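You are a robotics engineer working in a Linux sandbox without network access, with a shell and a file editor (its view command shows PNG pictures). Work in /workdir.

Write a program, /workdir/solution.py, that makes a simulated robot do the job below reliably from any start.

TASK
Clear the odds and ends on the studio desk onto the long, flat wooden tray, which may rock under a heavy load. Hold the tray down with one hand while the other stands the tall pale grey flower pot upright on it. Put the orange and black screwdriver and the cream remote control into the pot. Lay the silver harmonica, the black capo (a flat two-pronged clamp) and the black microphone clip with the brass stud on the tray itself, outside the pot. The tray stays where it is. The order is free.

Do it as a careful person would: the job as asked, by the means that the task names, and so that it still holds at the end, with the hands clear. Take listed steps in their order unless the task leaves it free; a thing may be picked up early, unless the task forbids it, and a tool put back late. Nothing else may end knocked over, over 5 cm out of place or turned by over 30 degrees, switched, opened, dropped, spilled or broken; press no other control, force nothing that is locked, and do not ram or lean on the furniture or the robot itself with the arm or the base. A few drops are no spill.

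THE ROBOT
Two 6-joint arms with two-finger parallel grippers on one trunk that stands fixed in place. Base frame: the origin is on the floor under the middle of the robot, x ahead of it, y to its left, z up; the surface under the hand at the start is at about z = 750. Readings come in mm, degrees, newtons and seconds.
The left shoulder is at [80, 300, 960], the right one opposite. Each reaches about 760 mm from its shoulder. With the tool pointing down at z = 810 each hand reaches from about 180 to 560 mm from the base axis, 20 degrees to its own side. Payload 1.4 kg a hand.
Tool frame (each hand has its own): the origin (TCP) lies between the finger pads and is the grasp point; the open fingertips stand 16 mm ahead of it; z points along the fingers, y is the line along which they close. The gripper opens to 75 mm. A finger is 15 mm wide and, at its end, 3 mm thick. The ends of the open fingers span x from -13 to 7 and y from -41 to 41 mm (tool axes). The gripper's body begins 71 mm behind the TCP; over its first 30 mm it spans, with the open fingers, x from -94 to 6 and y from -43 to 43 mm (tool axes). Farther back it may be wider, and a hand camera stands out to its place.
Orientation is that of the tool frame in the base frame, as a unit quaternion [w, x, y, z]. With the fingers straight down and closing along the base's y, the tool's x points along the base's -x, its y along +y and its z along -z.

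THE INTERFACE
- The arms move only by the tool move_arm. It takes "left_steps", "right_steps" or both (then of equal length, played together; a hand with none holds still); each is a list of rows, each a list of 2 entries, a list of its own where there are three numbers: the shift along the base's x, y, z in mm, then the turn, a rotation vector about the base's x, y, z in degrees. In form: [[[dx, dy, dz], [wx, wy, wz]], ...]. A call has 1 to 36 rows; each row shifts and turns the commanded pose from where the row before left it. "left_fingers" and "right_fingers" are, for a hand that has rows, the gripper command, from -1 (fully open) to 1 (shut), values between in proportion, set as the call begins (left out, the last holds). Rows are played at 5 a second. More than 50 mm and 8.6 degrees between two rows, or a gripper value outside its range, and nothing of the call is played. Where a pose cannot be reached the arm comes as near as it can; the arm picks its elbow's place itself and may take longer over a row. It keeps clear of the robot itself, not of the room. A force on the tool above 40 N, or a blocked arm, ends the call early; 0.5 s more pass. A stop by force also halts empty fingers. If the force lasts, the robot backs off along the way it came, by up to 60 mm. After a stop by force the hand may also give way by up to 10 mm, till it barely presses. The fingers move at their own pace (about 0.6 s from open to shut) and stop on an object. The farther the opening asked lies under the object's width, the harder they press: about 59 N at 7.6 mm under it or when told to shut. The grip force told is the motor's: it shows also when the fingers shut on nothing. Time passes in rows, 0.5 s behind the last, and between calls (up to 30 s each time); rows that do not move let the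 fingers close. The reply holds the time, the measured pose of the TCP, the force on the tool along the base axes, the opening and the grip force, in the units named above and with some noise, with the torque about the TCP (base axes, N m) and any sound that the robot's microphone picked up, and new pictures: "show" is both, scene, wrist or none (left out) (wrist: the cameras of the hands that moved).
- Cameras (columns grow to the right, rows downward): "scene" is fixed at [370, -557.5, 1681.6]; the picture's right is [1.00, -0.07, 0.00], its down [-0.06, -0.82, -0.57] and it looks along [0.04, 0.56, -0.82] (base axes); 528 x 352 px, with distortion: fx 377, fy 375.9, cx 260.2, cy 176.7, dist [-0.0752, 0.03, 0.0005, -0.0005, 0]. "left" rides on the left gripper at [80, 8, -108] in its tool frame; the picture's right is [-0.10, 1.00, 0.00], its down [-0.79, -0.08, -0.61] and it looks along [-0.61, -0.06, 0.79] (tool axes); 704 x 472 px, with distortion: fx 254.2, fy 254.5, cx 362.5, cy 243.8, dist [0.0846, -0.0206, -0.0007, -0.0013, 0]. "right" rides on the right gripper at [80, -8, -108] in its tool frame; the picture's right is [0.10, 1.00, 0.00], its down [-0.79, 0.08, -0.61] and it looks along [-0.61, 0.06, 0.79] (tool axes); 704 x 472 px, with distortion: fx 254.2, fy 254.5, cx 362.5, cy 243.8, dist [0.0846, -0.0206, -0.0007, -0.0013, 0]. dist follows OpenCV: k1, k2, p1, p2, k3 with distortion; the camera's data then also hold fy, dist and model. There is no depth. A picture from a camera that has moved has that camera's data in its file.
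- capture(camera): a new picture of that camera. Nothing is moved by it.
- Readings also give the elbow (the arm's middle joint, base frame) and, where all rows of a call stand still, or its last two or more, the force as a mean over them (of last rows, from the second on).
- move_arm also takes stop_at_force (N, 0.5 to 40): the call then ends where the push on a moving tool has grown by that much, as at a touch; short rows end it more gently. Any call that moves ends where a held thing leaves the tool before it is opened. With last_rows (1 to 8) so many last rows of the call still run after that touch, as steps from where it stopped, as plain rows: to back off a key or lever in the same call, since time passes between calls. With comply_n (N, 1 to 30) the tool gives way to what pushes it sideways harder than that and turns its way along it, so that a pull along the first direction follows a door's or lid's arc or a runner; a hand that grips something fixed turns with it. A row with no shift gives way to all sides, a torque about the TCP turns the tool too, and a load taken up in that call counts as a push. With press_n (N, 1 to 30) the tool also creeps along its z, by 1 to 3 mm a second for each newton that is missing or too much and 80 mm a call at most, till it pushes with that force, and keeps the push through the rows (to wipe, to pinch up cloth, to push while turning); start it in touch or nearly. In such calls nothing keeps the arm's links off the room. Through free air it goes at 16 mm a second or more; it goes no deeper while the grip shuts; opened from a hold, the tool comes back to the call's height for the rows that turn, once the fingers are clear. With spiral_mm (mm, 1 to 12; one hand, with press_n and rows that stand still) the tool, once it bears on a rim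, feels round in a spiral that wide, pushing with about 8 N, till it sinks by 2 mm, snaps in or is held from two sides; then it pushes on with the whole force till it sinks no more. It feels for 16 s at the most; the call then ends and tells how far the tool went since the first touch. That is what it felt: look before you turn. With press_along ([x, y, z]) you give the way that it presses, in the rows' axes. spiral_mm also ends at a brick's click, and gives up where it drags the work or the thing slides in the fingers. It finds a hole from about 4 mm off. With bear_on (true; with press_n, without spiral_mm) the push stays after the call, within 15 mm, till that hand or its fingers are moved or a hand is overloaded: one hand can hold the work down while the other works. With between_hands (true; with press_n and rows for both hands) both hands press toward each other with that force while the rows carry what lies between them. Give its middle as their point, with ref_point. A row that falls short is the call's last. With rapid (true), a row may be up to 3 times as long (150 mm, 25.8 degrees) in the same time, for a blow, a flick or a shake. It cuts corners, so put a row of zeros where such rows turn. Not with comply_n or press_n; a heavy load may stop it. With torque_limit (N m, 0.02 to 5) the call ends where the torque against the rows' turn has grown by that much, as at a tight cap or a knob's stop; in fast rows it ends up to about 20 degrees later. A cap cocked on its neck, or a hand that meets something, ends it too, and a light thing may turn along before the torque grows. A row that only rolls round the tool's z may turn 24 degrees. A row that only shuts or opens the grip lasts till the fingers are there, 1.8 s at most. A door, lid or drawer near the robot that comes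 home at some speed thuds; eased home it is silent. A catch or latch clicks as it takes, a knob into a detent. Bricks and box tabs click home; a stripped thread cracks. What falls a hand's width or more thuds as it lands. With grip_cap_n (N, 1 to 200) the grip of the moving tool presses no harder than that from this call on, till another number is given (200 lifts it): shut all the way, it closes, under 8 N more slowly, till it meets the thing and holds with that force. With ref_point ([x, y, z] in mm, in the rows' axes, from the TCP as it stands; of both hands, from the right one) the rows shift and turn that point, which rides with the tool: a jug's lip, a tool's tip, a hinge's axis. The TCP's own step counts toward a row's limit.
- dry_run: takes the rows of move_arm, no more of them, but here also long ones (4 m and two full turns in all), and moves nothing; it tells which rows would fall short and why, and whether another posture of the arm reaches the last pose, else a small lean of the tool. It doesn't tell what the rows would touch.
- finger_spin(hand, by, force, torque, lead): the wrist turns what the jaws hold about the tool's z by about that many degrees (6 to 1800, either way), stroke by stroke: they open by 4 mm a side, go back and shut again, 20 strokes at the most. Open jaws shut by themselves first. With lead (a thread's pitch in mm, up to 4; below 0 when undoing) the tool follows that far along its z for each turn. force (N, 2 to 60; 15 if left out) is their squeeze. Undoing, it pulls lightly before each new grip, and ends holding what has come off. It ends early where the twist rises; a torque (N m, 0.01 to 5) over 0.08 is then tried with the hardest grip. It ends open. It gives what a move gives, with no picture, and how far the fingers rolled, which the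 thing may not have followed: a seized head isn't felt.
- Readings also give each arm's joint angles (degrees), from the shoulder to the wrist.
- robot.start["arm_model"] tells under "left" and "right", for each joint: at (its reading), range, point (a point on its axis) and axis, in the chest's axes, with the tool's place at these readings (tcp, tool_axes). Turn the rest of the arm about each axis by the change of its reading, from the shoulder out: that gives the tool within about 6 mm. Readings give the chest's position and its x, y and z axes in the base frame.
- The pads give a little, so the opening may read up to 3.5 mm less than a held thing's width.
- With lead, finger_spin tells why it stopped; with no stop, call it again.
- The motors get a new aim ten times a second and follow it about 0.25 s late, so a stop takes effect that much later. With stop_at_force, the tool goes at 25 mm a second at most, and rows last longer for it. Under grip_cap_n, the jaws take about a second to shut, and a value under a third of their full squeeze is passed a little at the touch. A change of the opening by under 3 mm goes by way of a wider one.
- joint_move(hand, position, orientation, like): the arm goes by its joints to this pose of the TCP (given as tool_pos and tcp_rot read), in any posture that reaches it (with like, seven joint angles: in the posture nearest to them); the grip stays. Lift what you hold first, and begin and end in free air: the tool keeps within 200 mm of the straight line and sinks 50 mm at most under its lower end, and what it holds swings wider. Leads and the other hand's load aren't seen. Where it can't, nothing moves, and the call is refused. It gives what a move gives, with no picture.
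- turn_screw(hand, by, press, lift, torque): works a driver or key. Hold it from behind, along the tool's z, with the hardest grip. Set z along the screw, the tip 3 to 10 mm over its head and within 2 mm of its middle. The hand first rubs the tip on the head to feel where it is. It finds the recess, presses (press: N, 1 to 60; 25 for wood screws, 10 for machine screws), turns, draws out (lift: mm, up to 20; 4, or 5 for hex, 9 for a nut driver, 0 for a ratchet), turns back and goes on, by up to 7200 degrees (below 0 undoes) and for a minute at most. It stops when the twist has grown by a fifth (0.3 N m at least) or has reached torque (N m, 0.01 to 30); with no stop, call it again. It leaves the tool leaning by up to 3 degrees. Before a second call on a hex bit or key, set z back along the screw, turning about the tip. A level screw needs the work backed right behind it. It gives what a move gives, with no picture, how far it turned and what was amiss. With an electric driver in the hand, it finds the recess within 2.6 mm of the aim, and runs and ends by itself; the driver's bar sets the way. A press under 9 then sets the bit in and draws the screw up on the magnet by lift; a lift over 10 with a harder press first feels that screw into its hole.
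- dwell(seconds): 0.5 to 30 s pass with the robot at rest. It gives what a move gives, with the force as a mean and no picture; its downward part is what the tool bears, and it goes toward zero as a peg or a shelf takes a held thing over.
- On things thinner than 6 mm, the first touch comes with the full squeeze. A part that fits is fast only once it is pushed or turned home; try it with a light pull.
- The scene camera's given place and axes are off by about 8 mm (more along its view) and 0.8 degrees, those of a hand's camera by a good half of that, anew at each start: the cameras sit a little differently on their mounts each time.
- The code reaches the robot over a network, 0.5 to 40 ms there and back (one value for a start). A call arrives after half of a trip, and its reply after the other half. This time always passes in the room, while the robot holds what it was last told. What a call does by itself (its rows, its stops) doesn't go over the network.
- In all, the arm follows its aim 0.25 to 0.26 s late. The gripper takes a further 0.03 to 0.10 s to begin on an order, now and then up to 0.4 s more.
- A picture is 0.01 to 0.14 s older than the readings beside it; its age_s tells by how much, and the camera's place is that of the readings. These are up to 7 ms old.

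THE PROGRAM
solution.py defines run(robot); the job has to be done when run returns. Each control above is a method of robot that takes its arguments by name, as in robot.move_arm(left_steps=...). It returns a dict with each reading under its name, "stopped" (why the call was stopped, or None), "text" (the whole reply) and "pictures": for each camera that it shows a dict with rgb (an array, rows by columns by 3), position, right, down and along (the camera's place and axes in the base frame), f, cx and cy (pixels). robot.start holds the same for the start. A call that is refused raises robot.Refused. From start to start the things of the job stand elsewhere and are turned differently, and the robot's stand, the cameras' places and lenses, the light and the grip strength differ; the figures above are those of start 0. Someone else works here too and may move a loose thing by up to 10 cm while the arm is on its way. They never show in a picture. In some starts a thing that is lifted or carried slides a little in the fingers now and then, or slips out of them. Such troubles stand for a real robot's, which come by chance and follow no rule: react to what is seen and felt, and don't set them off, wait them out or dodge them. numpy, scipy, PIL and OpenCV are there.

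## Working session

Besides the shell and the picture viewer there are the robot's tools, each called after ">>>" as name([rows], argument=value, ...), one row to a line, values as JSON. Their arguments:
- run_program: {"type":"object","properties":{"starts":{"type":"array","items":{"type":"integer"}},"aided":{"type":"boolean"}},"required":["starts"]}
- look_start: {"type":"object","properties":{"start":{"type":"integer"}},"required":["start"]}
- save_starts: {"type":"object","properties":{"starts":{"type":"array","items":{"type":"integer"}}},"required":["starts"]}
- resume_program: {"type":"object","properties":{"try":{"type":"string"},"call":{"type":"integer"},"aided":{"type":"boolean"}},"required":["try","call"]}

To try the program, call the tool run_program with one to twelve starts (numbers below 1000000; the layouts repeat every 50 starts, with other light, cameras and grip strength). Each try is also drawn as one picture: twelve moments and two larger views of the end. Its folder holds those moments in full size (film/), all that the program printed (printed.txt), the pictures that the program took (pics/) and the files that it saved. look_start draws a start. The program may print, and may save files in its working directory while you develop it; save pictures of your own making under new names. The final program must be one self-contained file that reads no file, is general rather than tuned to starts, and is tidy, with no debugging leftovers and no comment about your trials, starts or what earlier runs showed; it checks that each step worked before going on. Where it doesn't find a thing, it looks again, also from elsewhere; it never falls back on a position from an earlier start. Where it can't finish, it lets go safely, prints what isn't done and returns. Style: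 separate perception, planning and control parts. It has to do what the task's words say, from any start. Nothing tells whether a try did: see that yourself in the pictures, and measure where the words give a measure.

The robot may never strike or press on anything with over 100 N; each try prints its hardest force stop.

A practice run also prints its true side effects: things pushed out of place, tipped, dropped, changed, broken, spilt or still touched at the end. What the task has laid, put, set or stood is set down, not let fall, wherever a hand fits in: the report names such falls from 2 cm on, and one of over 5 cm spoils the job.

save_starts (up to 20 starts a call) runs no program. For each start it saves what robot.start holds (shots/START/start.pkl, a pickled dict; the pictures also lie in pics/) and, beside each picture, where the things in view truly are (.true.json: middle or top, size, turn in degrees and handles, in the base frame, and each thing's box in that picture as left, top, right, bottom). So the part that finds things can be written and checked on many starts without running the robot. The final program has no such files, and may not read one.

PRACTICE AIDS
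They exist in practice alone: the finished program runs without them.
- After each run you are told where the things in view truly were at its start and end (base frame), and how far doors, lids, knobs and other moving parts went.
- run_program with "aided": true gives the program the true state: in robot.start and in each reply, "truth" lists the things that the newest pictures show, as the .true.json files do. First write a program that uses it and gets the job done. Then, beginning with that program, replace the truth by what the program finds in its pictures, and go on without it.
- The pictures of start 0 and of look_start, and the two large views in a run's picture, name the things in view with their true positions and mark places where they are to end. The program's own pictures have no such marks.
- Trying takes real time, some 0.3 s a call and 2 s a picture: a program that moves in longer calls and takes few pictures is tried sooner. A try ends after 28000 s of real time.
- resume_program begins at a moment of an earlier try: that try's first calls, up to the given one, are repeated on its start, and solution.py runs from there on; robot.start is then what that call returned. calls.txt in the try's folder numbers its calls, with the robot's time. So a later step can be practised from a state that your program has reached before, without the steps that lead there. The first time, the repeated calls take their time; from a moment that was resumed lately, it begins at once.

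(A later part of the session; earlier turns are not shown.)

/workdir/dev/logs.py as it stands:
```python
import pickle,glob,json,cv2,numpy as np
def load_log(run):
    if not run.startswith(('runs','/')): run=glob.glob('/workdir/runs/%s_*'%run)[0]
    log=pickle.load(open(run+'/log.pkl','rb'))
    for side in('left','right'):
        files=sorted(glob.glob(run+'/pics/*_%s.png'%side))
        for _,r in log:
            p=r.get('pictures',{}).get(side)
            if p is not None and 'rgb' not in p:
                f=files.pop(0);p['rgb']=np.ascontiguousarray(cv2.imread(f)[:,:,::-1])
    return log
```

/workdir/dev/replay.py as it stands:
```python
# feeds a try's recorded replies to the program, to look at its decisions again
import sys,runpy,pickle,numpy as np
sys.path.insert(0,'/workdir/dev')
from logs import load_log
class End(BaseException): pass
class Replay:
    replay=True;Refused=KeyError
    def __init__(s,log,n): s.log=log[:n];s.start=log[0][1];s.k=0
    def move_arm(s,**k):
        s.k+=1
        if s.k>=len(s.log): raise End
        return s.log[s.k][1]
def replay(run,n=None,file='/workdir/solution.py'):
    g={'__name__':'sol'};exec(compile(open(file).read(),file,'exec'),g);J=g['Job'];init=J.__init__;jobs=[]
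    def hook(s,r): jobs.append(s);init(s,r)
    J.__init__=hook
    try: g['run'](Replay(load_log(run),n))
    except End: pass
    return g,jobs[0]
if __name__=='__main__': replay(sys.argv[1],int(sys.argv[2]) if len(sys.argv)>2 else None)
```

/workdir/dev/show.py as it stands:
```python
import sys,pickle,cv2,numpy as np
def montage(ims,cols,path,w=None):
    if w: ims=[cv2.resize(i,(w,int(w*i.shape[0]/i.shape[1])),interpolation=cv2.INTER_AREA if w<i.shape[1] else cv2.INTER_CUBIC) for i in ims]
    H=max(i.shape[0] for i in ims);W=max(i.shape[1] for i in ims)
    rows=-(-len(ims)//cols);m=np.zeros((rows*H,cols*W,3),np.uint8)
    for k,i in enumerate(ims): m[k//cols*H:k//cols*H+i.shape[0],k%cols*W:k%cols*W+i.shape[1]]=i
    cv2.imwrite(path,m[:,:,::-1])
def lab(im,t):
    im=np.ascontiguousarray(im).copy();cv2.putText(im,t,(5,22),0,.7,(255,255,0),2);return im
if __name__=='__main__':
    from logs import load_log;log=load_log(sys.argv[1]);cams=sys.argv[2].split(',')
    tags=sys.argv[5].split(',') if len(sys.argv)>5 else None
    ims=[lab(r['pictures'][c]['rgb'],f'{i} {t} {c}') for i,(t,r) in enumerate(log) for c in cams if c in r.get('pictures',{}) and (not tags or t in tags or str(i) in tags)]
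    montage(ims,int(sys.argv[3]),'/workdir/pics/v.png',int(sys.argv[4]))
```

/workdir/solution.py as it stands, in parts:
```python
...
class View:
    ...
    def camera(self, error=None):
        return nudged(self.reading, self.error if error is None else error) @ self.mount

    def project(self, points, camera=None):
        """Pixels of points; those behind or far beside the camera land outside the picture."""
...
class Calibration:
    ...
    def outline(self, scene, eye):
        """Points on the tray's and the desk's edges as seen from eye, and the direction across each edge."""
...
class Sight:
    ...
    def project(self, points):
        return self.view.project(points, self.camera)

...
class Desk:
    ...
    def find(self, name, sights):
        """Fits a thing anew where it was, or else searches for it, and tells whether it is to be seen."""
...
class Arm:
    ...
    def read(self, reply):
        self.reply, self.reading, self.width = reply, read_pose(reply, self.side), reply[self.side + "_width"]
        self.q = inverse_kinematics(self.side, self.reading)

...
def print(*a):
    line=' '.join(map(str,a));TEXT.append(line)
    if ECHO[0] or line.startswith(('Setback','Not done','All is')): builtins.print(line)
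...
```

>>> run_program(starts=[1,39,36,25,10,44])

```text
start 1: the program ran to its end; ended at 506 s after 153 calls; force stops 1, the hardest at 40 N; side effects: none; picture: runs/015_start1/film.png
truly, at the start (base frame, mm): capo middle [574.0, -98.0, 756.0], turned -90.0 degrees; keyboard tray middle [450.0, -60.0, 757.0], turned -90.0 degrees; flower pot middle [620.0, -220.0, 843.0], turned -90.0 degrees; cross screwdriver middle [580.0, 50.0, 765.0], turned -90.0 degrees; remote control middle [374.0, -350.0, 755.0], turned 170.0 degrees; harmonica middle [389.0, 202.0, 760.0], turned 162.0 degrees; microphone clip middle [500.0, 202.0, 765.0], turned -90.0 degrees; fourth a mini keyboard key middle [426.0, 307.0, 767.0], turned to -0.0 degrees (shut 0.0, open 3.0); fourth b mini keyboard key middle [429.0, 288.0, 767.0], turned to -0.0 degrees (shut 0.0, open 3.0); fourth a sharp mini keyboard key middle [448.0, 297.0, 773.0], turned to -0.0 degrees (shut 0.0, open 3.0); fourth g mini keyboard key middle [426.0, 325.0, 767.0], turned to -0.0 degrees (shut 0.0, open 3.0); fourth g sharp mini keyboard key middle [449.0, 315.0, 773.0], turned to -0.0 degrees (shut 0.0, open 3.0); fifth c mini keyboard key middle [431.0, 270.0, 767.0], turned to -0.0 degrees (shut 0.0, open 3.0); fourth f sharp mini keyboard key middle [450.0, 333.0, 773.0], turned to -0.0 degrees (shut 0.0, open 3.0); fourth f mini keyboard key middle [431.0, 344.0, 767.0], turned to -0.0 degrees (shut 0.0, open 3.0); fourth e mini keyboard key middle [431.0, 359.0, 767.0], turned to -0.0 degrees (shut 0.0, open 3.0)
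truly, at the end (base frame, mm): capo middle [462.0, 11.0, 764.0], turned -11.0 degrees; keyboard tray middle [450.0, -69.0, 757.0], turned -89.0 degrees; flower pot middle [620.0, -220.0, 843.0], turned -90.0 degrees; cross screwdriver middle [580.0, 50.0, 765.0], turned -90.0 degrees; remote control middle [374.0, -350.0, 755.0], turned 170.0 degrees; harmonica middle [389.0, 202.0, 760.0], turned 162.0 degrees; microphone clip middle [500.0, 202.0, 765.0], turned -90.0 degrees; fourth g mini keyboard key middle [426.0, 325.0, 767.0], turned to -0.0 degrees (shut 0.0, open 3.0); fourth a mini keyboard key middle [426.0, 307.0, 767.0], turned to -0.0 degrees (shut 0.0, open 3.0); fourth f mini keyboard key middle [431.0, 344.0, 767.0], turned to -0.0 degrees (shut 0.0, open 3.0); fourth b mini keyboard key middle [429.0, 288.0, 767.0], turned to -0.0 degrees (shut 0.0, open 3.0); fourth e mini keyboard key middle [431.0, 359.0, 767.0], turned to -0.0 degrees (shut 0.0, open 3.0); fourth g sharp mini keyboard key middle [449.0, 315.0, 773.0], turned to -0.0 degrees (shut 0.0, open 3.0); fifth c mini keyboard key middle [431.0, 270.0, 767.0], turned to -0.0 degrees (shut 0.0, open 3.0); fourth f sharp mini keyboard key middle [450.0, 333.0, 773.0], turned to -0.0 degrees (shut 0.0, open 3.0); fourth a sharp mini keyboard key middle [448.0, 297.0, 773.0], turned to -0.0 degrees (shut 0.0, open 3.0)
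truly, parts that move: fourth a mini keyboard key turns from 0 (shut) to 3 (open) degrees: -0 at the start, -0 to -0 on the way, -0 at the end; fourth b mini keyboard key turns from 0 (shut) to 3 (open) degrees: -0 at the start, -0 to -0 on the way, -0 at the end; fourth a sharp mini keyboard key turns from 0 (shut) to 3 (open) degrees: -0 at the start, -0 to -0 on the way, -0 at the end; fourth g mini keyboard key turns from 0 (shut) to 3 (open) degrees: -0 at the start, -0 to -0 on the way, -0 at the end; fourth g sharp mini keyboard key turns from 0 (shut) to 3 (open) degrees: -0 at the start, -0 to -0 on the way, -0 at the end; fifth c mini keyboard key turns from 0 (shut) to 3 (open) degrees: -0 at the start, -0 to -0 on the way, -0 at the end; fourth f sharp mini keyboard key turns from 0 (shut) to 3 (open) degrees: -0 at the start, -0 to -0 on the way, -0 at the end; fourth f mini keyboard key turns from 0 (shut) to 3 (open) degrees: -0 at the start, -0 to -0 on the way, -0 at the end
Setback: stopped in row 12 (left hand): the force on the tool passed its limit at 40 N (the readings are from after the stop); the commanded pose is now the measured one
Setback: the fingers met something on the way down
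Setback: the fingers met something on the way down
Setback: the fingers met something on the way down
Setback: the fingers met something on the way down
Setback: the fingers met something on the way down
Setback: the fingers met something on the way down
Setback: the fingers met something on the way down
Setback: the fingers met something on the way down
Setback: the fingers met something on the way down
Setback: the fingers met something on the way down
Setback: the fingers met something on the way down
Setback: the holding hand is not on the tray
Setback: the holding hand is not on the tray
Setback: the holding hand is not on the tray
Setback: the holding hand is not on the tray
Setback: the holding hand is not on the tray
Setback: the holding hand is not on the tray
Not done: harmonica, clip, pot, remote, screwdriver

start 39: the program ran to its end; ended at 403 s after 120 calls; force stops 0; side effects: none; picture: runs/015_start39/film.png
truly, at the start (base frame, mm): capo middle [624.0, 2.0, 756.0], turned -90.0 degrees; keyboard tray middle [474.0, 16.0, 757.0], turned 95.0 degrees; flower pot middle [670.0, -120.0, 843.0], turned -90.0 degrees; cross screwdriver middle [628.0, 215.0, 765.0], turned 94.0 degrees; remote control middle [427.0, -310.0, 755.0], turned -159.0 degrees; harmonica middle [435.0, 319.0, 760.0], turned -90.0 degrees; microphone clip middle [520.0, 284.0, 765.0], turned -93.0 degrees; fifth c mini keyboard key middle [481.0, 370.0, 767.0], turned to -0.0 degrees (shut 0.0, open 3.0); play key middle [521.0, -301.0, 779.0], slid to -0.0 (shut 0.0, open 3.0); stop key middle [521.0, -273.0, 779.0], slid to -0.0 (shut 0.0, open 3.0); record key middle [521.0, -329.0, 779.0], slid to -0.0 (shut 0.0, open 3.0); fourth b mini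 keyboard key middle [479.0, 388.0, 767.0], turned to -0.0 degrees (shut 0.0, open 3.0); fourth a mini keyboard key middle [476.0, 407.0, 767.0], turned to -0.0 degrees (shut 0.0, open 3.0); fourth a sharp mini keyboard key middle [498.0, 397.0, 773.0], turned to -0.0 degrees (shut 0.0, open 3.0); fourth g mini keyboard key middle [476.0, 425.0, 767.0], turned to -0.0 degrees (shut 0.0, open 3.0); fourth g sharp mini keyboard key middle [499.0, 415.0, 773.0], turned to -0.0 degrees (shut 0.0, open 3.0)
truly, at the end (base frame, mm): capo middle [479.0, -2.0, 764.0], turned 8.0 degrees; keyboard tray middle [474.0, 16.0, 757.0], turned 95.0 degrees; flower pot middle [476.0, -124.0, 851.0], turned -79.0 degrees; cross screwdriver middle [468.0, -140.0, 864.0], turned 151.0 degrees; harmonica middle [459.0, 85.0, 768.0], turned -120.0 degrees; microphone clip middle [450.0, 177.0, 773.0], turned -95.0 degrees; fifth c mini keyboard key middle [481.0, 370.0, 767.0], turned to -0.0 degrees (shut 0.0, open 3.0); fourth b mini keyboard key middle [479.0, 388.0, 767.0], turned to -0.0 degrees (shut 0.0, open 3.0); fourth a mini keyboard key middle [476.0, 407.0, 767.0], turned to -0.0 degrees (shut 0.0, open 3.0); fourth g mini keyboard key middle [476.0, 425.0, 767.0], turned to -0.0 degrees (shut 0.0, open 3.0); third c piano key middle [364.0, 325.0, 669.0], turned to -0.0 degrees (shut 0.0, open 4.0); third d piano key middle [356.0, 300.0, 668.0], turned to -0.0 degrees (shut 0.0, open 4.0); fourth a sharp mini keyboard key middle [498.0, 397.0, 773.0], turned to -0.0 degrees (shut 0.0, open 3.0); second b piano key middle [364.0, 346.0, 669.0], turned to -0.0 degrees (shut 0.0, open 4.0); third c sharp piano key middle [406.0, 312.0, 682.0], turned to -0.0 degrees (shut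 0.0, open 4.0); second a piano key middle [356.0, 371.0, 668.0], turned to -0.0 degrees (shut 0.0, open 4.0)
truly, parts that move: fifth c mini keyboard key turns from 0 (shut) to 3 (open) degrees: -0 at the start, -0 to -0 on the way, -0 at the end; play key slides from 0 (shut) to 3 (open) mm: -0 at the start, -0 to -0 on the way, -0 at the end; stop key slides from 0 (shut) to 3 (open) mm: -0 at the start, -0 to -0 on the way, -0 at the end; record key slides from 0 (shut) to 3 (open) mm: -0 at the start, -0 to -0 on the way, -0 at the end; fourth b mini keyboard key turns from 0 (shut) to 3 (open) degrees: -0 at the start, -0 to -0 on the way, -0 at the end; fourth a mini keyboard key turns from 0 (shut) to 3 (open) degrees: -0 at the start, -0 to -0 on the way, -0 at the end; fourth a sharp mini keyboard key turns from 0 (shut) to 3 (open) degrees: -0 at the start, -0 to -0 on the way, -0 at the end; fourth g mini keyboard key turns from 0 (shut) to 3 (open) degrees: -0 at the start, -0 to -0 on the way, -0 at the end
Setback: the fingers did not shut on the capo
Setback: stopped in row 12 (right hand): the held thing left the tool; the commanded pose is now the measured one
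All is done.

start 36: the program ran to its end; ended at 492 s after 144 calls; force stops 0; side effects: none; picture: runs/015_start36/film.png
truly, at the start (base frame, mm): capo middle [624.0, -98.0, 756.0], turned -90.0 degrees; keyboard tray middle [500.0, -60.0, 757.0], turned -90.0 degrees; flower pot middle [670.0, -220.0, 843.0], turned -90.0 degrees; cross screwdriver middle [630.0, 50.0, 765.0], turned -90.0 degrees; remote control middle [435.0, -365.0, 755.0], turned 0.0 degrees; harmonica middle [435.0, 219.0, 760.0], turned -90.0 degrees; microphone clip middle [640.0, 212.0, 765.0], turned 169.0 degrees; fourth a mini keyboard key middle [476.0, 307.0, 767.0], turned to -0.0 degrees (shut 0.0, open 3.0); fourth b mini keyboard key middle [479.0, 288.0, 767.0], turned to -0.0 degrees (shut 0.0, open 3.0); fourth g mini keyboard key middle [476.0, 325.0, 767.0], turned to -0.0 degrees (shut 0.0, open 3.0); fifth c mini keyboard key middle [481.0, 270.0, 767.0], turned to -0.0 degrees (shut 0.0, open 3.0); fourth a sharp mini keyboard key middle [498.0, 297.0, 773.0], turned to -0.0 degrees (shut 0.0, open 3.0); fourth f mini keyboard key middle [481.0, 344.0, 767.0], turned to -0.0 degrees (shut 0.0, open 3.0); fourth g sharp mini keyboard key middle [499.0, 315.0, 773.0], turned to -0.0 degrees (shut 0.0, open 3.0); fourth f sharp mini keyboard key middle [500.0, 333.0, 773.0], turned to -0.0 degrees (shut 0.0, open 3.0); fourth e mini keyboard key middle [481.0, 359.0, 767.0], turned to -0.0 degrees (shut 0.0, open 3.0)
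truly, at the end (base frame, mm): capo middle [496.0, -37.0, 764.0], turned -90.0 degrees; keyboard tray middle [501.0, -60.0, 757.0], turned -90.0 degrees; flower pot middle [521.0, -172.0, 851.0], turned -100.0 degrees; cross screwdriver middle [630.0, 50.0, 765.0], turned -90.0 degrees; remote control middle [435.0, -365.0, 755.0], turned 0.0 degrees; harmonica middle [501.0, 80.0, 768.0], turned -89.0 degrees; microphone clip middle [654.0, 209.0, 765.0], turned 168.0 degrees; fourth g mini keyboard key middle [476.0, 325.0, 767.0], turned to -0.0 degrees (shut 0.0, open 3.0); fourth a mini keyboard key middle [476.0, 307.0, 767.0], turned to -0.0 degrees (shut 0.0, open 3.0); fourth f mini keyboard key middle [481.0, 344.0, 767.0], turned to -0.0 degrees (shut 0.0, open 3.0); fourth e mini keyboard key middle [481.0, 359.0, 767.0], turned to -0.0 degrees (shut 0.0, open 3.0); fourth d mini keyboard key middle [478.0, 379.0, 767.0], turned to -0.0 degrees (shut 0.0, open 3.0); fourth b mini keyboard key middle [479.0, 288.0, 767.0], turned to -0.0 degrees (shut 0.0, open 3.0); fourth c mini keyboard key middle [483.0, 398.0, 767.0], turned to -0.0 degrees (shut 0.0, open 3.0); fifth c mini keyboard key middle [481.0, 270.0, 767.0], turned to -0.0 degrees (shut 0.0, open 3.0); fourth f sharp mini keyboard key middle [500.0, 333.0, 773.0], turned to -0.0 degrees (shut 0.0, open 3.0)
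truly, parts that move: fourth a mini keyboard key turns from 0 (shut) to 3 (open) degrees: -0 at the start, -0 to -0 on the way, -0 at the end; fourth b mini keyboard key turns from 0 (shut) to 3 (open) degrees: -0 at the start, -0 to -0 on the way, -0 at the end; fourth g mini keyboard key turns from 0 (shut) to 3 (open) degrees: -0 at the start, -0 to -0 on the way, -0 at the end; fifth c mini keyboard key turns from 0 (shut) to 3 (open) degrees: -0 at the start, -0 to -0 on the way, -0 at the end; fourth a sharp mini keyboard key turns from 0 (shut) to 3 (open) degrees: -0 at the start, -0 to -0 on the way, -0 at the end; fourth f mini keyboard key turns from 0 (shut) to 3 (open) degrees: -0 at the start, -0 to -0 on the way, -0 at the end; fourth g sharp mini keyboard key turns from 0 (shut) to 3 (open) degrees: -0 at the start, -0 to -0 on the way, -0 at the end; fourth f sharp mini keyboard key turns from 0 (shut) to 3 (open) degrees: -0 at the start, -0 to -0 on the way, -0 at the end
Setback: the fingers met something on the way down
Setback: the fingers met something on the way down
Setback: the fingers met something on the way down
Setback: the fingers met something on the way down
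Setback: the fingers met something on the way down
Setback: the fingers met something on the way down
Setback: the pot is not on the tray
Setback: the pot is no longer where it was
Setback: the pot is no longer where it was
Setback: the pot is no longer where it was
Setback: the pot is no longer where it was
Setback: the pot is no longer where it was
Not done: clip, pot, remote, screwdriver

start 25: the program ran to its end; ended at 399 s after 135 calls; force stops 0; side effects: sill pot tipped; picture: runs/015_start25/film.png
truly, at the start (base frame, mm): capo middle [524.0, -98.0, 756.0], turned -90.0 degrees; keyboard tray middle [400.0, -60.0, 757.0], turned -90.0 degrees; flower pot middle [570.0, -220.0, 843.0], turned -90.0 degrees; cross screwdriver middle [530.0, 50.0, 765.0], turned -90.0 degrees; remote control middle [334.0, -376.0, 755.0], turned -15.0 degrees; harmonica middle [335.0, 219.0, 760.0], turned -90.0 degrees; microphone clip middle [406.0, 204.0, 765.0], turned 99.0 degrees; fourth a sharp mini keyboard key middle [398.0, 297.0, 773.0], turned to -0.0 degrees (shut 0.0, open 3.0); fourth g sharp mini keyboard key middle [399.0, 315.0, 773.0], turned to -0.0 degrees (shut 0.0, open 3.0); fourth f sharp mini keyboard key middle [400.0, 333.0, 773.0], turned to -0.0 degrees (shut 0.0, open 3.0); fourth a mini keyboard key middle [376.0, 307.0, 767.0], turned to -0.0 degrees (shut 0.0, open 3.0); fourth b mini keyboard key middle [379.0, 288.0, 767.0], turned to -0.0 degrees (shut 0.0, open 3.0); fourth g mini keyboard key middle [376.0, 325.0, 767.0], turned to -0.0 degrees (shut 0.0, open 3.0); fifth c mini keyboard key middle [381.0, 270.0, 767.0], turned to -0.0 degrees (shut 0.0, open 3.0); fourth f mini keyboard key middle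 [381.0, 344.0, 767.0], turned to -0.0 degrees (shut 0.0, open 3.0); stop key middle [421.0, -373.0, 779.0], slid to -0.0 (shut 0.0, open 3.0)
truly, at the end (base frame, mm): capo middle [419.0, -14.0, 764.0], turned 4.0 degrees; keyboard tray middle [400.0, -60.0, 757.0], turned -90.0 degrees; flower pot middle [370.0, -275.0, 827.0], turned -44.0 degrees; cross screwdriver middle [530.0, 50.0, 765.0], turned -90.0 degrees; remote control middle [334.0, -376.0, 755.0], turned -15.0 degrees; harmonica middle [412.0, 131.0, 768.0], turned 2.0 degrees; microphone clip middle [425.0, 73.0, 773.0], turned 84.0 degrees; fourth g mini keyboard key middle [376.0, 325.0, 767.0], turned to -0.0 degrees (shut 0.0, open 3.0); fourth a mini keyboard key middle [376.0, 307.0, 767.0], turned to -0.0 degrees (shut 0.0, open 3.0); fourth f mini keyboard key middle [381.0, 344.0, 767.0], turned to -0.0 degrees (shut 0.0, open 3.0); fourth e mini keyboard key middle [381.0, 359.0, 767.0], turned to -0.0 degrees (shut 0.0, open 3.0); fourth b mini keyboard key middle [379.0, 288.0, 767.0], turned to -0.0 degrees (shut 0.0, open 3.0); fourth f sharp mini keyboard key middle [400.0, 333.0, 773.0], turned to -0.0 degrees (shut 0.0, open 3.0); fourth g sharp mini keyboard key middle [399.0, 315.0, 773.0], turned to -0.0 degrees (shut 0.0, open 3.0); fourth a sharp mini keyboard key middle [398.0, 297.0, 773.0], turned to -0.0 degrees (shut 0.0, open 3.0); fourth d mini keyboard key middle [378.0, 379.0, 767.0], turned to -0.0 degrees (shut 0.0, open 3.0)
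truly, parts that move: fourth a sharp mini keyboard key turns from 0 (shut) to 3 (open) degrees: -0 at the start, -0 to -0 on the way, -0 at the end; fourth g sharp mini keyboard key turns from 0 (shut) to 3 (open) degrees: -0 at the start, -0 to -0 on the way, -0 at the end; fourth f sharp mini keyboard key turns from 0 (shut) to 3 (open) degrees: -0 at the start, -0 to -0 on the way, -0 at the end; fourth a mini keyboard key turns from 0 (shut) to 3 (open) degrees: -0 at the start, -0 to -0 on the way, -0 at the end; fourth b mini keyboard key turns from 0 (shut) to 3 (open) degrees: -0 at the start, -0 to -0 on the way, -0 at the end; fourth g mini keyboard key turns from 0 (shut) to 3 (open) degrees: -0 at the start, -0 to -0 on the way, -0 at the end; fifth c mini keyboard key turns from 0 (shut) to 3 (open) degrees: -0 at the start, -0 to -0 on the way, -0 at the end; fourth f mini keyboard key turns from 0 (shut) to 3 (open) degrees: -0 at the start, -0 to -0 on the way, -0 at the end
Setback: stopped in row 10 (left hand): the held thing left the tool; the commanded pose is now the measured one
Setback: stopped in row 9 (left hand): the held thing left the tool; the commanded pose is now the measured one
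Setback: the pot is not on the tray
Setback: the pot is no longer where it was
Setback: the pot is no longer where it was
Setback: the pot is no longer where it was
Setback: the pot is no longer where it was
Setback: the pot is no longer where it was
Not done: pot, remote, screwdriver

start 10: the program ran to its end; ended at 390 s after 92 calls; force stops 0; side effects: none; picture: runs/015_start10/film.png
truly, at the start (base frame, mm): capo middle [574.0, -48.0, 756.0], turned -90.0 degrees; keyboard tray middle [450.0, -10.0, 757.0], turned -90.0 degrees; flower pot middle [620.0, -170.0, 843.0], turned -90.0 degrees; cross screwdriver middle [580.0, 100.0, 765.0], turned -90.0 degrees; remote control middle [385.0, -315.0, 755.0], turned 0.0 degrees; harmonica middle [367.0, 341.0, 760.0], turned -93.0 degrees; microphone clip middle [500.0, 252.0, 765.0], turned -90.0 degrees; stop key middle [471.0, -323.0, 779.0], slid to -0.0 (shut 0.0, open 3.0); fifth c mini keyboard key middle [431.0, 320.0, 767.0], turned to -0.0 degrees (shut 0.0, open 3.0); fourth b mini keyboard key middle [429.0, 338.0, 767.0], turned to -0.0 degrees (shut 0.0, open 3.0); fourth a sharp mini keyboard key middle [448.0, 347.0, 773.0], turned to -0.0 degrees (shut 0.0, open 3.0); play key middle [471.0, -351.0, 779.0], slid to -0.0 (shut 0.0, open 3.0); fourth a mini keyboard key middle [426.0, 357.0, 767.0], turned to -0.0 degrees (shut 0.0, open 3.0); fourth g sharp mini keyboard key middle [449.0, 365.0, 773.0], turned to -0.0 degrees (shut 0.0, open 3.0); fourth g mini keyboard key middle [426.0, 375.0, 767.0], turned to -0.0 degrees (shut 0.0, open 3.0); record key middle [471.0, -379.0, 779.0], slid to -0.0 (shut 0.0, open 3.0)
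truly, at the end (base frame, mm): capo middle [585.0, -54.0, 756.0], turned -89.0 degrees; keyboard tray middle [450.0, -10.0, 757.0], turned -90.0 degrees; flower pot middle [465.0, -119.0, 851.0], turned -86.0 degrees; cross screwdriver middle [580.0, 100.0, 765.0], turned -90.0 degrees; remote control middle [385.0, -315.0, 755.0], turned 0.0 degrees; harmonica middle [367.0, 341.0, 760.0], turned -93.0 degrees; microphone clip middle [459.0, 162.0, 773.0], turned -90.0 degrees; fourth a mini keyboard key middle [426.0, 357.0, 767.0], turned to -0.0 degrees (shut 0.0, open 3.0); fourth b mini keyboard key middle [429.0, 338.0, 767.0], turned to -0.0 degrees (shut 0.0, open 3.0); fifth c mini keyboard key middle [431.0, 320.0, 767.0], turned to -0.0 degrees (shut 0.0, open 3.0); fourth g mini keyboard key middle [426.0, 375.0, 767.0], turned to -0.0 degrees (shut 0.0, open 3.0); fourth a sharp mini keyboard key middle [448.0, 347.0, 773.0], turned to -0.0 degrees (shut 0.0, open 3.0); fourth f mini keyboard key middle [431.0, 394.0, 767.0], turned to -0.0 degrees (shut 0.0, open 3.0); fourth g sharp mini keyboard key middle [449.0, 365.0, 773.0], turned to -0.0 degrees (shut 0.0, open 3.0); fourth f sharp mini keyboard key middle [450.0, 383.0, 773.0], turned to -0.0 degrees (shut 0.0, open 3.0); fourth e mini keyboard key middle [431.0, 409.0, 767.0], turned to -0.0 degrees (shut 0.0, open 3.0)
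truly, parts that move: stop key slides from 0 (shut) to 3 (open) mm: -0 at the start, -0 to -0 on the way, -0 at the end; fifth c mini keyboard key turns from 0 (shut) to 3 (open) degrees: -0 at the start, -0 to -0 on the way, -0 at the end; fourth b mini keyboard key turns from 0 (shut) to 3 (open) degrees: -0 at the start, -0 to -0 on the way, -0 at the end; fourth a sharp mini keyboard key turns from 0 (shut) to 3 (open) degrees: -0 at the start, -0 to -0 on the way, -0 at the end; play key slides from 0 (shut) to 3 (open) mm: -0 at the start, -0 to -0 on the way, -0 at the end; fourth a mini keyboard key turns from 0 (shut) to 3 (open) degrees: -0 at the start, -0 to -0 on the way, -0 at the end; fourth g sharp mini keyboard key turns from 0 (shut) to 3 (open) degrees: -0 at the start, -0 to -0 on the way, -0 at the end; fourth g mini keyboard key turns from 0 (shut) to 3 (open) degrees: -0 at the start, -0 to -0 on the way, -0 at the end
Setback: the capo slipped out
Setback: stopped in row 1 (right hand): the held thing left the tool; the commanded pose is now the measured one
Setback: there is no free way for the right arm
Setback: there is no free way for the right arm
Setback: there is no free way for the right arm
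Setback: there is no free way for the right arm
Setback: there is no free way for the right arm
Setback: there is no free way for the right arm
Setback: the pot is not on the tray
Setback: the pot is no longer where it was
Setback: the pot is no longer where it was
Setback: the pot is no longer where it was
Setback: the pot is no longer where it was
Not done: harmonica, capo, pot, remote, screwdriver

start 44: the program ran to its end; ended at 317 s after 97 calls; force stops 1, the hardest at 40 N; side effects: none; picture: runs/015_start44/film.png
truly, at the start (base frame, mm): capo middle [574.0, 2.0, 756.0], turned -90.0 degrees; keyboard tray middle [450.0, 40.0, 757.0], turned -90.0 degrees; flower pot middle [620.0, -120.0, 843.0], turned -90.0 degrees; cross screwdriver middle [580.0, 150.0, 765.0], turned -90.0 degrees; remote control middle [391.0, -312.0, 755.0], turned -13.0 degrees; harmonica middle [408.0, 313.0, 760.0], turned 3.0 degrees; microphone clip middle [622.0, 293.0, 773.0], turned 65.0 degrees; play key middle [471.0, -301.0, 779.0], slid to -0.0 (shut 0.0, open 3.0); stop key middle [471.0, -273.0, 779.0], slid to -0.0 (shut 0.0, open 3.0); record key middle [471.0, -329.0, 779.0], slid to -0.0 (shut 0.0, open 3.0); fifth c mini keyboard key middle [431.0, 370.0, 767.0], turned to -0.0 degrees (shut 0.0, open 3.0); fourth b mini keyboard key middle [429.0, 388.0, 767.0], turned to -0.0 degrees (shut 0.0, open 3.0); fourth a sharp mini keyboard key middle [448.0, 397.0, 773.0], turned to -0.0 degrees (shut 0.0, open 3.0); fourth a mini keyboard key middle [426.0, 407.0, 767.0], turned to -0.0 degrees (shut 0.0, open 3.0); arm key middle [522.0, -301.0, 779.0], slid to -0.0 (shut 0.0, open 3.0); solo key middle [522.0, -273.0, 779.0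], slid to -0.0 (shut 0.0, open 3.0)
truly, at the end (base frame, mm): capo middle [472.0, 87.0, 764.0], turned -1.0 degrees; keyboard tray middle [450.0, 40.0, 757.0], turned -90.0 degrees; flower pot middle [466.0, -71.0, 851.0], turned -74.0 degrees; cross screwdriver middle [498.0, -71.0, 863.0], turned 175.0 degrees; harmonica middle [463.0, 228.0, 768.0], turned 2.0 degrees; microphone clip middle [463.0, 167.0, 781.0], turned 80.0 degrees; fifth c mini keyboard key middle [431.0, 370.0, 767.0], turned to -0.0 degrees (shut 0.0, open 3.0); fourth b mini keyboard key middle [429.0, 388.0, 767.0], turned to -0.0 degrees (shut 0.0, open 3.0); fourth a mini keyboard key middle [426.0, 407.0, 767.0], turned to -0.0 degrees (shut 0.0, open 3.0); fourth a sharp mini keyboard key middle [448.0, 397.0, 773.0], turned to -0.0 degrees (shut 0.0, open 3.0); fourth g mini keyboard key middle [426.0, 425.0, 767.0], turned to -0.0 degrees (shut 0.0, open 3.0); fourth g sharp mini keyboard key middle [449.0, 415.0, 773.0], turned to -0.0 degrees (shut 0.0, open 3.0); fourth f mini keyboard key middle [431.0, 444.0, 767.0], turned to -0.0 degrees (shut 0.0, open 3.0); fourth f sharp mini keyboard key middle [450.0, 433.0, 773.0], turned to -0.0 degrees (shut 0.0, open 3.0); fourth e mini keyboard key middle [431.0, 459.0, 767.0], turned to -0.0 degrees (shut 0.0, open 3.0); third d sharp piano key middle [356.0, 288.0, 682.0], turned to -0.0 degrees (shut 0.0, open 4.0)
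truly, parts that move: play key slides from 0 (shut) to 3 (open) mm: -0 at the start, -0 to -0 on the way, -0 at the end; stop key slides from 0 (shut) to 3 (open) mm: -0 at the start, -0 to -0 on the way, -0 at the end; record key slides from 0 (shut) to 3 (open) mm: -0 at the start, -0 to -0 on the way, -0 at the end; fifth c mini keyboard key turns from 0 (shut) to 3 (open) degrees: -0 at the start, -0 to -0 on the way, -0 at the end; fourth b mini keyboard key turns from 0 (shut) to 3 (open) degrees: -0 at the start, -0 to -0 on the way, -0 at the end; fourth a sharp mini keyboard key turns from 0 (shut) to 3 (open) degrees: -0 at the start, -0 to -0 on the way, -0 at the end; fourth a mini keyboard key turns from 0 (shut) to 3 (open) degrees: -0 at the start, -0 to -0 on the way, -0 at the end; arm key slides from 0 (shut) to 3 (open) mm: -0 at the start, -0 to -0 on the way, -0 at the end
Setback: stopped in row 1 (left hand): the force on the tool passed its limit at 40 N (the readings are from after the stop); the commanded pose is now the measured one
All is done.
```

```bash
cd /workdir && ls runs/015_start1; head -90 runs/015_start1/debug.txt | cut -c1-190
```

```text
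calls.txt
debug.txt
film
film.png
log.pkl
pics
printed.txt
solution.py
    1 __init__ l t2 [369 129 949 y-20 l0 t0] e [-0.6 -0.7 -0.4 -0.2  0.3 -0. ] w 75.2 b [0 0 0 0 0 0]
    2 __init__ l t4 [459 60 990 y-31 l21 t0] e [-0.4  0.6  0.  -0.   0.2  0.1] w 75.2 b [ 1  0  0 -2  0  0]
    3 __init__ l t6 [500 242 939 y-7 l14 t0] e [ 0.1  2.4 -0.5  0.1 -0.2  0.4] w 75.2 b [ 1  3 -5  3  0  0]
    4 __init__ r t8 [368 -129 949 y20 l0 t0] e [-1.7  0.8 -0.8  0.2  0.2  0. ] w 74.9 b [ 0  2 -5  3  0  0]
    5 __init__ r t10 [460 -79 991 y29 l21 t0] e [ 0.4  0.7  1.3 -0.   0.3 -0. ] w 74.9 b [ 0  2 -1 -7  0 -1]
    6 __init__ r t12 [472 -272 988 y4 l22 t0] e [ 2.5 -2.  -1.6 -0.3 -0.3  0. ] w 74.9 b [ 0  0 -1 -6  0 -1]
  find pot [ 618.5 -222.     0. ] q0.72 v0
  find screwdriver [580.9  45.  268.8] q0.67 v0
  find clip [504. 206.  -2.] q0.73 v0
  find capo [ 573.  -104.     0.8] q0.60 v0
  find remote [ 375.8 -353.2   80.4] q0.75 v0
  find harmonica [395.2 198.1 -17.9] q0.67 v0
  find tablet [687.   1.   0.] q0.92 v0
tray [453.8 -63.4  -0.4 353.1] -1
plan harmonica -110.0 left 2.4 w28 o58 skew0 [375 204 769 y-17 l12 t-4] 1.5s
    7 park r t41 [238 -298 921 y0 l5 t0] e [ 3.3  1.3  1.6  0.2 -0.7  0.3] w 74.9 b [-3  0  4 -4  0 -1]
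    8 approach l t43 [378 203 830 y-17 l12 t-4] e [ 2.3 -1.   1.4 -0.1 -0.1 -0.1] w 58.2 b [ 1  0  2 -1  0  0]
  find harmonica [421.9 190.6 -16.5] q0.67 v0 pic 8 own [-0.6  2.4 -1.  -0.1  0.1  0. ]
plan harmonica -110.0 left 2.1 w28 o58 skew0 [388 200 768 y-16 l6 t-4] 3.9s
    9 approach l t47 [387 201 828 y-16 l5 t-4] e [-1.3  0.2 -0.4  0.   0.2 -0.3] w 58.2 b [ 1  1 -1 -1  1  3]
  find harmonica [430.9 188.2 165.4] q0.67 v0 pic 9 own [-0.6  1.4  0.2 -0.2 -0.  -0. ]
plan harmonica -110.0 left 2.0 w28 o58 skew0 [411 193 768 y-14 l6 t-4] 4.4s
    10 approach l t51 [412 194 828 y-14 l6 t-3] e [ 0.5  1.  -0.2 -0.1 -0.2  0.4] w 58.2 b [ 1  2 -3  2  1  3]
  find harmonica [386.6 200.4 162. ] q0.68 v0 pic 10 own [-2.2  0.2  0.   0.  -0.  -0.1]
plan harmonica -110.0 left 2.6 w28 o58 skew0 [381 202 769 y-18 l12 t-4] 3.7s
    11 approach l t55 [382 200 829 y-17 l11 t-4] e [ 0.5 -1.6  0.2 -0.1  0.2  0.2] w 58.2 b [ 1 -1  2 -2  1 -1]
  find harmonica [407.9 193.5 162.9] q0.68 v0 pic 11 own [-0.6  1.3 -0.   0.1  0.1  0.2]
    12 pick_up l t58 [400 198 787 y-17 l11 t-3] e [-2.7  2.9  6.   0.4  0.2 -0. ] w 57.9 b [ 1 -1  2 -2  1 -1]
    !! 13 stopped in row 12 (left hand): the force on the tool passed its limit at 40 N (the readings are from after the stop); the commanded pose is now the measured one []
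Setback: stopped in row 12 (left hand): the force on the tool passed its limit at 40 N (the readings are from after the stop); the commanded pose is now the measured one
    14 recover l t62 [402 199 779 y-16 l12 t-3] e [ 0.  -0.1 -0.  -0.1  0.  -0. ] w 58.0 b [ 1 -1  2 -2  1 -1]
    16 recover l t66 [401 202 835 y-17 l12 t-3] e [-1.   1.2 -3.9 -0.1 -0.  -0.3] w 67.8 b [ 1 -3 -5  8  1 -1]
    17 seek l t68 [428 185 915 y26 l1 t-6] e [-1.2  0.   1.9  0.1 -0.3 -0.4] w 74.9 b [-1  3 -9  9 -1  2]
  find harmonica [402.7 199.4 161.3] q0.71 v0 pic 17 own [-2.2 -3.9  1.  -0.1  0.1 -0.3]
plan harmonica -110.0 left 2.6 w28 o58 skew0 [397 201 769 y-18 l12 t-4] 2.6s
    18 approach l t78 [398 199 828 y-18 l11 t-4] e [ 0.8 -1.5 -1.2 -0.3  0.3  0.1] w 58.3 b [-1 -2 -4  7 -1  0]
  find harmonica [405.9 197.7 162.6] q0.68 v0 pic 18 own [-0.2  4.5 -1.7  0.  -0.1  0.1]
    19 pick_up l t81 [402 198 781 y-17 l11 t-4] e [ 1.4 -1.3  0.4 -0.3  0.1 -0.3] w 58.3 b [-1 -2 -4  7 -1  0]
    20 pick_up l t84 [401 198 777 y-17 l11 t-4] e [ 1.  -1.7 15.6 -0.2  0.2 -0.2] w 57.8 b [-1 -2 -4  7 -1  0]
  touch 8.5
Setback: the fingers met something on the way down
    21 recover l t85 [401 197 779 y-17 l11 t-4] e [-0.1 -0.3  1.3  0.   0.   0. ] w 57.9 b [-1 -2 -4  7 -1  0]
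    23 recover l t89 [400 196 839 y-17 l11 t-4] e [-0.2  0.4  0.  -0.1  0.1  0.1] w 68.1 b [-1 -2 -4  7  0  0]
    24 seek l t91 [432 247 912 y8 l-2 t1] e [-0.6  0.2  1.1 -0.2 -0.1 -0.4] w 74.9 b [-1  1 -7  7  2  4]
  find harmonica [392.8 206.5 162. ] q0.75 v0 pic 24 own [-0.1  2.1  2.7  0.3 -0.  -0. ]
plan harmonica -110.0 left 2.7 w28 o58 skew0 [387 208 767 y-18 l11 t0] 1.7s
    25 approach l t100 [388 206 826 y-17 l11 t0] e [ 0.3 -2.2 -0.8 -0.1  0.1  0.2] w 58.0 b [-1 -2 -4  7  1 -1]
  find harmonica [409.3 196.4 162. ] q0.68 v0 pic 25 own [ 1.1  1.7 -0.1  0.2 -0.  -0. ]
    26 pick_up l t103 [404 196 779 y-18 l11 t0] e [ 0.6 -1.2  0.8 -0.   0.  -0.2] w 58.0 b [-1 -2 -4  7  1 -1]
    27 pick_up l t105 [405 197 775 y-18 l12 t0] e [ 2.2 -0.2 15.7 -0.2 -0.2  0. ] w 57.6 b [-1 -2 -4  7  1 -1]
  touch 8.5
Setback: the fingers met something on the way down
    28 recover l t107 [406 198 776 y-18 l12 t0] e [ 0.1  0.5  1.3  0.   0.1 -0. ] w 57.6 b [-1 -2 -4  7  1 -1]
    30 recover l t110 [404 199 836 y-17 l12 t0] e [-1.3  0.8 -0.5  0.   0.2  0. ] w 67.4 b [-1 -2 -6  7  1 -1]
    31 seek l t112 [377 185 950 y-28 l7 t13] e [-1.  -0.8  3.  -0.2  0.1 -0.1] w 74.7 b [-1 -2 -6  6  4 -1]
  find harmonica [402.6 202.3 162.7] q0.76 v0 pic 31 own [ 1.9  3.4  1.  -0.2 -0.1  0. ]
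plan harmonica -110.0 left 2.6 w28 o58 skew0 [397 204 769 y-17 l12 t-4] 2.0s
    32 approach l t121 [399 204 829 y-17 l12 t-3] e [ 1.7  0.2  0.3  0.2 -0.4 -0. ] w 57.7 b [-1 -2 -5  6  1 -1]
  find harmonica [407.8 201.1 162.6] q0.68 v0 pic 32 own [ 0.7  5.2 -0.5  0.2 -0.1 -0.5]
    33 pick_up l t124 [403 201 782 y-17 l12 t-3] e [ 0.5 -1.6  1.1  0.1 -0.1 -0.2] w 57.7 b [-1 -2 -5  6  1 -1]
    34 pick_up l t126 [403 203 777 y-17 l11 t-3] e [ 0.7  0.2 15.5  0.2  0.2  0.1] w 57.6 b [-1 -2 -5  6  1 -1]
  touch 8.3
Setback: the fingers met something on the way down
    35 recover l t128 [402 203 779 y-17 l11 t-3] e [-0.2  0.4  1.6  0.  -0.   0. ] w 57.6 b [-1 -2 -5  6  1 -1]
    37 recover l t131 [402 200 840 y-17 l11 t-4] e [ 0.7  0.3  0.2  0.1 -0.   0.1] w 67.8 b [-1 -3 -5  6  1 -1]
    38 seek l t134 [365 167 920 y-62 l-8 t5] e [-0.8 -1.   0.8 -0.5  0.2 -0.1] w 74.7 b [-1 -1 -6  6  6 -1]
  find harmonica [394.  204.9 162.7] q0.74 v0 pic 38 own [ 4.1  3.5  2.3  0.  -0.4  0.5]
plan harmonica -110.0 left 2.7 w28 o58 skew0 [388 206 767 y-17 l11 t0] 1.7s
    39 approach l t144 [389 207 827 y-17 l12 t0] e [ 0.4  1.3  0.   0.4 -0.2 -0.2] w 58.0 b [-1 -1 -6  6  1  2]
  find harmonica [409.  202.3 -18.5] q0.68 v0 pic 39 own [ 0.5  5.3  0.2  0.1  0.2 -0.5]
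plan harmonica -110.0 left 2.7 w28 o58 skew0 [404 204 768 y-18 l6 t-4] 1.9s
    40 approach l t148 [404 204 829 y-18 l6 t-4] e [ 0.6  0.7  0.6 -0.3 -0.2  0.4] w 58.0 b [-1  1 -7  8  1  0]
  find harmonica [404.7 203.8 -18.5] q0.67 v0 pic 40 own [ 0.   5.7 -0.1  0.2 -0.1 -0.3]
    41 pick_up l t150 [400 205 780 y-18 l5 t-4] e [ 0.8 -0.4 -0.  -0.   0.1 -0.1] w 58.0 b [-1  1 -7  8  1  0]
    42 pick_up l t153 [400 205 778 y-18 l5 t-3] e [ 1.1 -0.3 17.3  0.1  0.2 -0. ] w 57.8 b [-1  1 -7  8  1  0]
  touch 10.1
Setback: the fingers met something on the way down
    43 recover l t154 [400 205 780 y-18 l5 t-3] e [ 0.2  0.   1.4 -0.  -0.  -0. ] w 57.8 b [-1  1 -7  8  1  0]
    45 recover l t158 [400 203 839 y-18 l5 t-4] e [-0.   0.3 -1.1  0.1  0.3  0.1] w 67.8 b [-1 -3 -7  8  1 -1]
    46 seek l t161 [397 228 892 y34 l-4 t-4] e [ 0.6 -0.2  1.9 -0.1 -0.4  0. ] w 74.5 b [-1 -3 -7  9  1 -1]
  find harmonica [397.5 206.2 162. ] q0.71 v0 pic 46 own [-0.4 -1.1  1.7  0.1  0.1 -0.1]
plan harmonica -110.0 left 2.7 w28 o58 skew0 [392 207 766 y-17 l6 t0] 1.6s
    47 approach l t170 [393 206 827 y-18 l6 t0] e [ 0.6 -1.4  0.6  0.  -0.1 -0.1] w 57.6 b [-1 -3 -5  8  1 -2]
  find harmonica [405.6 202.  161.1] q0.68 v0 pic 47 own [ 0.3  4.8  0.6 -0.   0.  -0. ]
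    48 pick_up l t173 [399 203 779 y-19 l5 t0] e [-1.7 -0.6  0.4  0.2  0.3 -0.5] w 57.6 b [-1 -3 -5  8  1 -2]
    49 pick_up l t175 [399 204 777 y-18 l5 t0] e [-0.5  0.8 17.7 -0.2  0.3 -0.1] w 57.6 b [-1 -3 -5  8  1 -2]
  touch 10.4
Setback: the fingers met something on the way down
    50 recover l t176 [399 204 778 y-19 l5 t0] e [-0.1 -0.4  1.7  0.  -0.  -0.1] w 57.6 b [-1 -3 -5  8  1 -2]
    52 recover l t181 [399 202 839 y-19 l5 t0] e [0.3 1.1 0.5 0.2 0.2 0. ] w 67.4 b [-1 -4 -5  8  1 -2]
```

View /workdir/runs/015_start1/film.png

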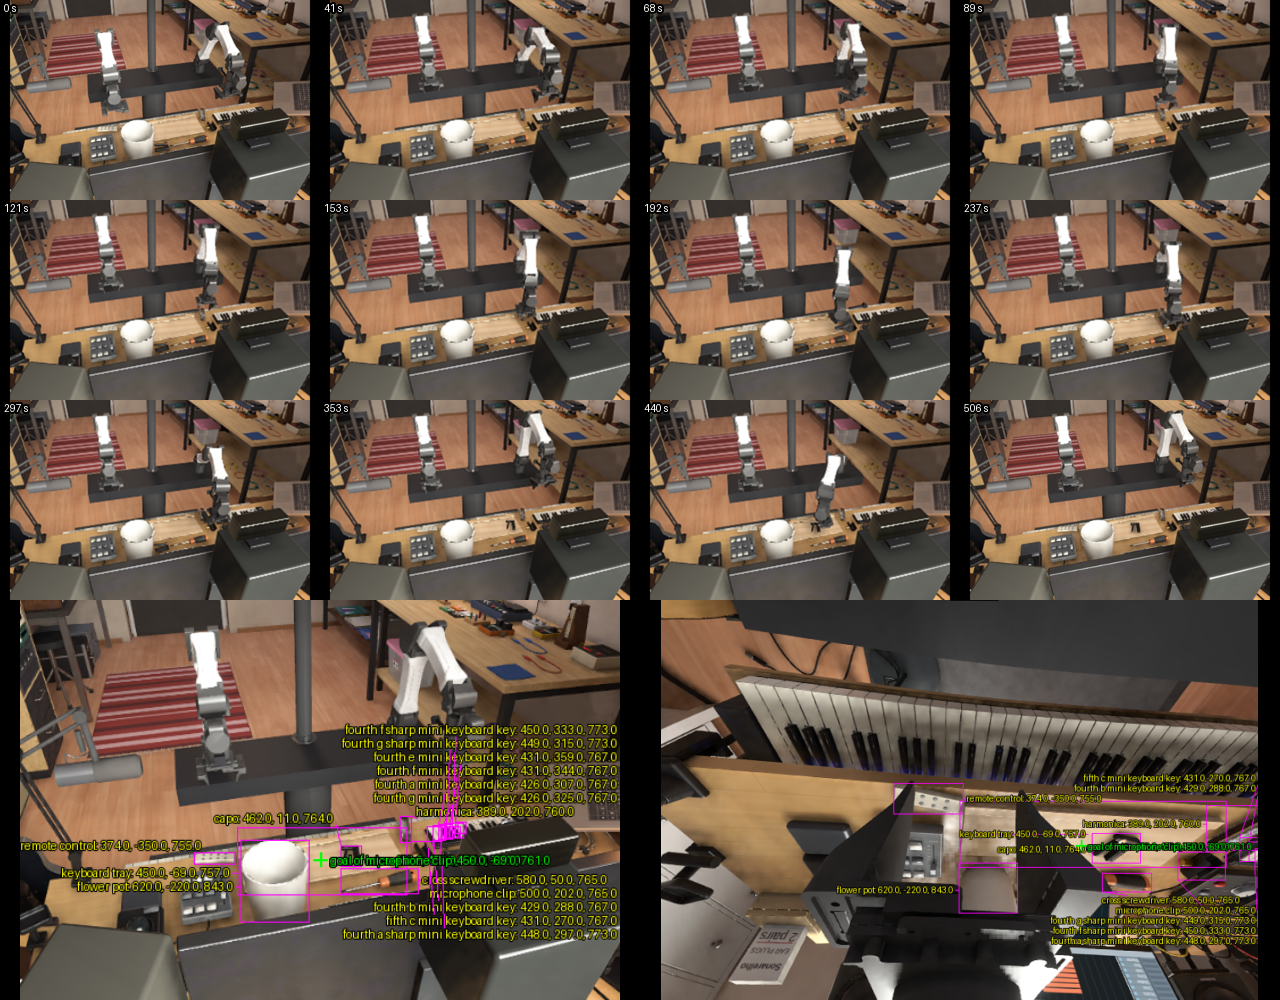

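```bash
cd /workdir && cat > dev/over.py <<'E'
# replays a try with its own program and draws the model into the pictures as it stood when each was taken in
import sys,glob,cv2,numpy as np
from replay import *
from show import montage,lab
def draw(g,view,desk,things=None):
    im=np.ascontiguousarray(view.lens['rgb']).copy();C=desk.calibration
    for p in view.project(C.outline(C.scene,view.camera()[:3,3])[0]):
        if np.isfinite(p).all() and abs(p).max()<5000: cv2.circle(im,(int(p[0]*8),int(p[1]*8)),6,(0,255,0),-1,16,3)
    for t in (things or desk.things).values():
        for s in t.solids:
            px=view.project(s)
            if abs(px).max()<3000: cv2.polylines(im,[cv2.convexHull((px*8).astype(np.int32))],True,(255,0,255),1,16,3)
    return im
def over(run,idx,file=None):
    run=glob.glob('/workdir/runs/%s'%run)[0] if 'start' in run else glob.glob('/workdir/runs/%s_*'%run)[0]
    g={'__name__':'sol'};file=file or run+'/solution.py';exec(compile(open(file).read(),file,'exec'),g);J=g['Job'];init=J.__init__;jobs=[];ims={}
    R=Replay(load_log(run),max(max(idx)+1,7));g['ECHO']=[False]
    def hook(s,r):
        jobs.append(s);init(s,r)
        for k,v in enumerate(s.desk.calibration.views):
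            if -k-1 in idx: ims[-k-1]=lab(draw(g,v,s.desk),'survey %d %s'%(k,v.side))
    J.__init__=hook;find=g['Desk'].find
    def f(s,n,sights,*a,**k):
        out=find(s,n,sights,*a,**k)
        if R.k in idx and len(sights)==1: ims[R.k]=lab(draw(g,sights[0].view,s),'%d %s'%(R.k,n))
        return out
    g['Desk'].find=f;g['print']=lambda *a:None
    try: g['run'](R)
    except End: pass
    return g,jobs[0],ims
if __name__=='__main__':
    g,J,ims=over(sys.argv[1],[int(a) for a in sys.argv[4].split(',')])
    montage(list(ims.values()),int(sys.argv[2]),'/workdir/pics/v.png',int(sys.argv[3]))
    C=J.desk.calibration
    for v in C.views: print(v.side,v.error,v.own_error)
    for s in C.mounts: print(s,(C.mounts[s]-[v for v in C.views if v.side==s][0].given_mount)[:3,3],C.offsets[s],C.wood_tint[s])
E
cd dev && export OMP_NUM_THREADS=1 OPENBLAS_NUM_THREADS=1 && python over.py 015_start1 2 704 -1,-3,-4,-5,8,18
```

```text
left [-2.9  1.5 14.1 -1.1  3.6  1.7] [ 1.7 -2.4  0.5  0.1 -0.1  0.2]
right [ 2.8 -1.6  4.8 -0.2 -0.7 -0.9] [-0.8  0.7  0.1 -0.3  0.1 -0.3]
left [ 1.  14.7 14.9  0.9  3.5  1.4] [ 4.4 -0.8  1.6 -0.3 -0.3 -0.2]
left [-4.1 18.6  6.   1.3  3.9  1.2] [-1.3  1.6 -0.6  0.2 -0.1  0.2]
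left [-7.1  6.4  9.9 -0.8  4.1  0.9] [-2.  -1.3 -0.4 -0.   0.2 -0.3]
right [ 6.6 -0.7  2.7  0.6 -0.5 -0.5] [ 1.8 -0.2 -0.8  0.2 -0.   0. ]
right [ 4.5 -2.   4.3  0.3 -0.5 -0.3] [-0.5 -0.5 -0.1 -0.  -0.   0. ]
right [ 2.5 -2.2  6.6  0.1 -0.7 -0.1] [-0.5  0.1  0.9  0.1  0.   0.3]
left [-3.  12.7  6.6 -0.   4.2  1.3] [ 1.1  1.2 -0.7 -0.   0.2  0.1]
left [-3.2 12.6 10.4 -0.   4.   1.3] [ 0.7  0.8  0.3 -0.2 -0.   0. ]
left [-5.4 11.5 10.5  0.1  3.9  1.2] [-1.8 -0.3 -0.1  0.  -0.1 -0.1]
left [-4.2 13.1  7.6  0.1  4.2  1.4] [-0.2  1.2  0.1  0.1  0.1  0.2]
left [-6.4  5.6 11.9 -0.1  4.1  1. ] [-2.3 -4.3  1.1 -0.1  0.1 -0.3]
left [-4.1 16.1  6.4  0.   4.   1.3] [-0.2  4.5 -1.7  0.  -0.1  0.1]
left [ -8.6 -10.    9.4] [-0.3 -1.1  1.   1.9 -0.5  0.4  0.1 -1.5  0.2  1.6  0.5  0.4 -0.  -0.7 -0.4] -0.6749157
right [  9.7   0.3 -10.3] [-0.6 -0.6 -0.1 -0.1 -0.1 -0.1 -0.8  0.1 -0.5  0.1  0.2  0.2 -0.6  0.   0. ] -0.6792264
```

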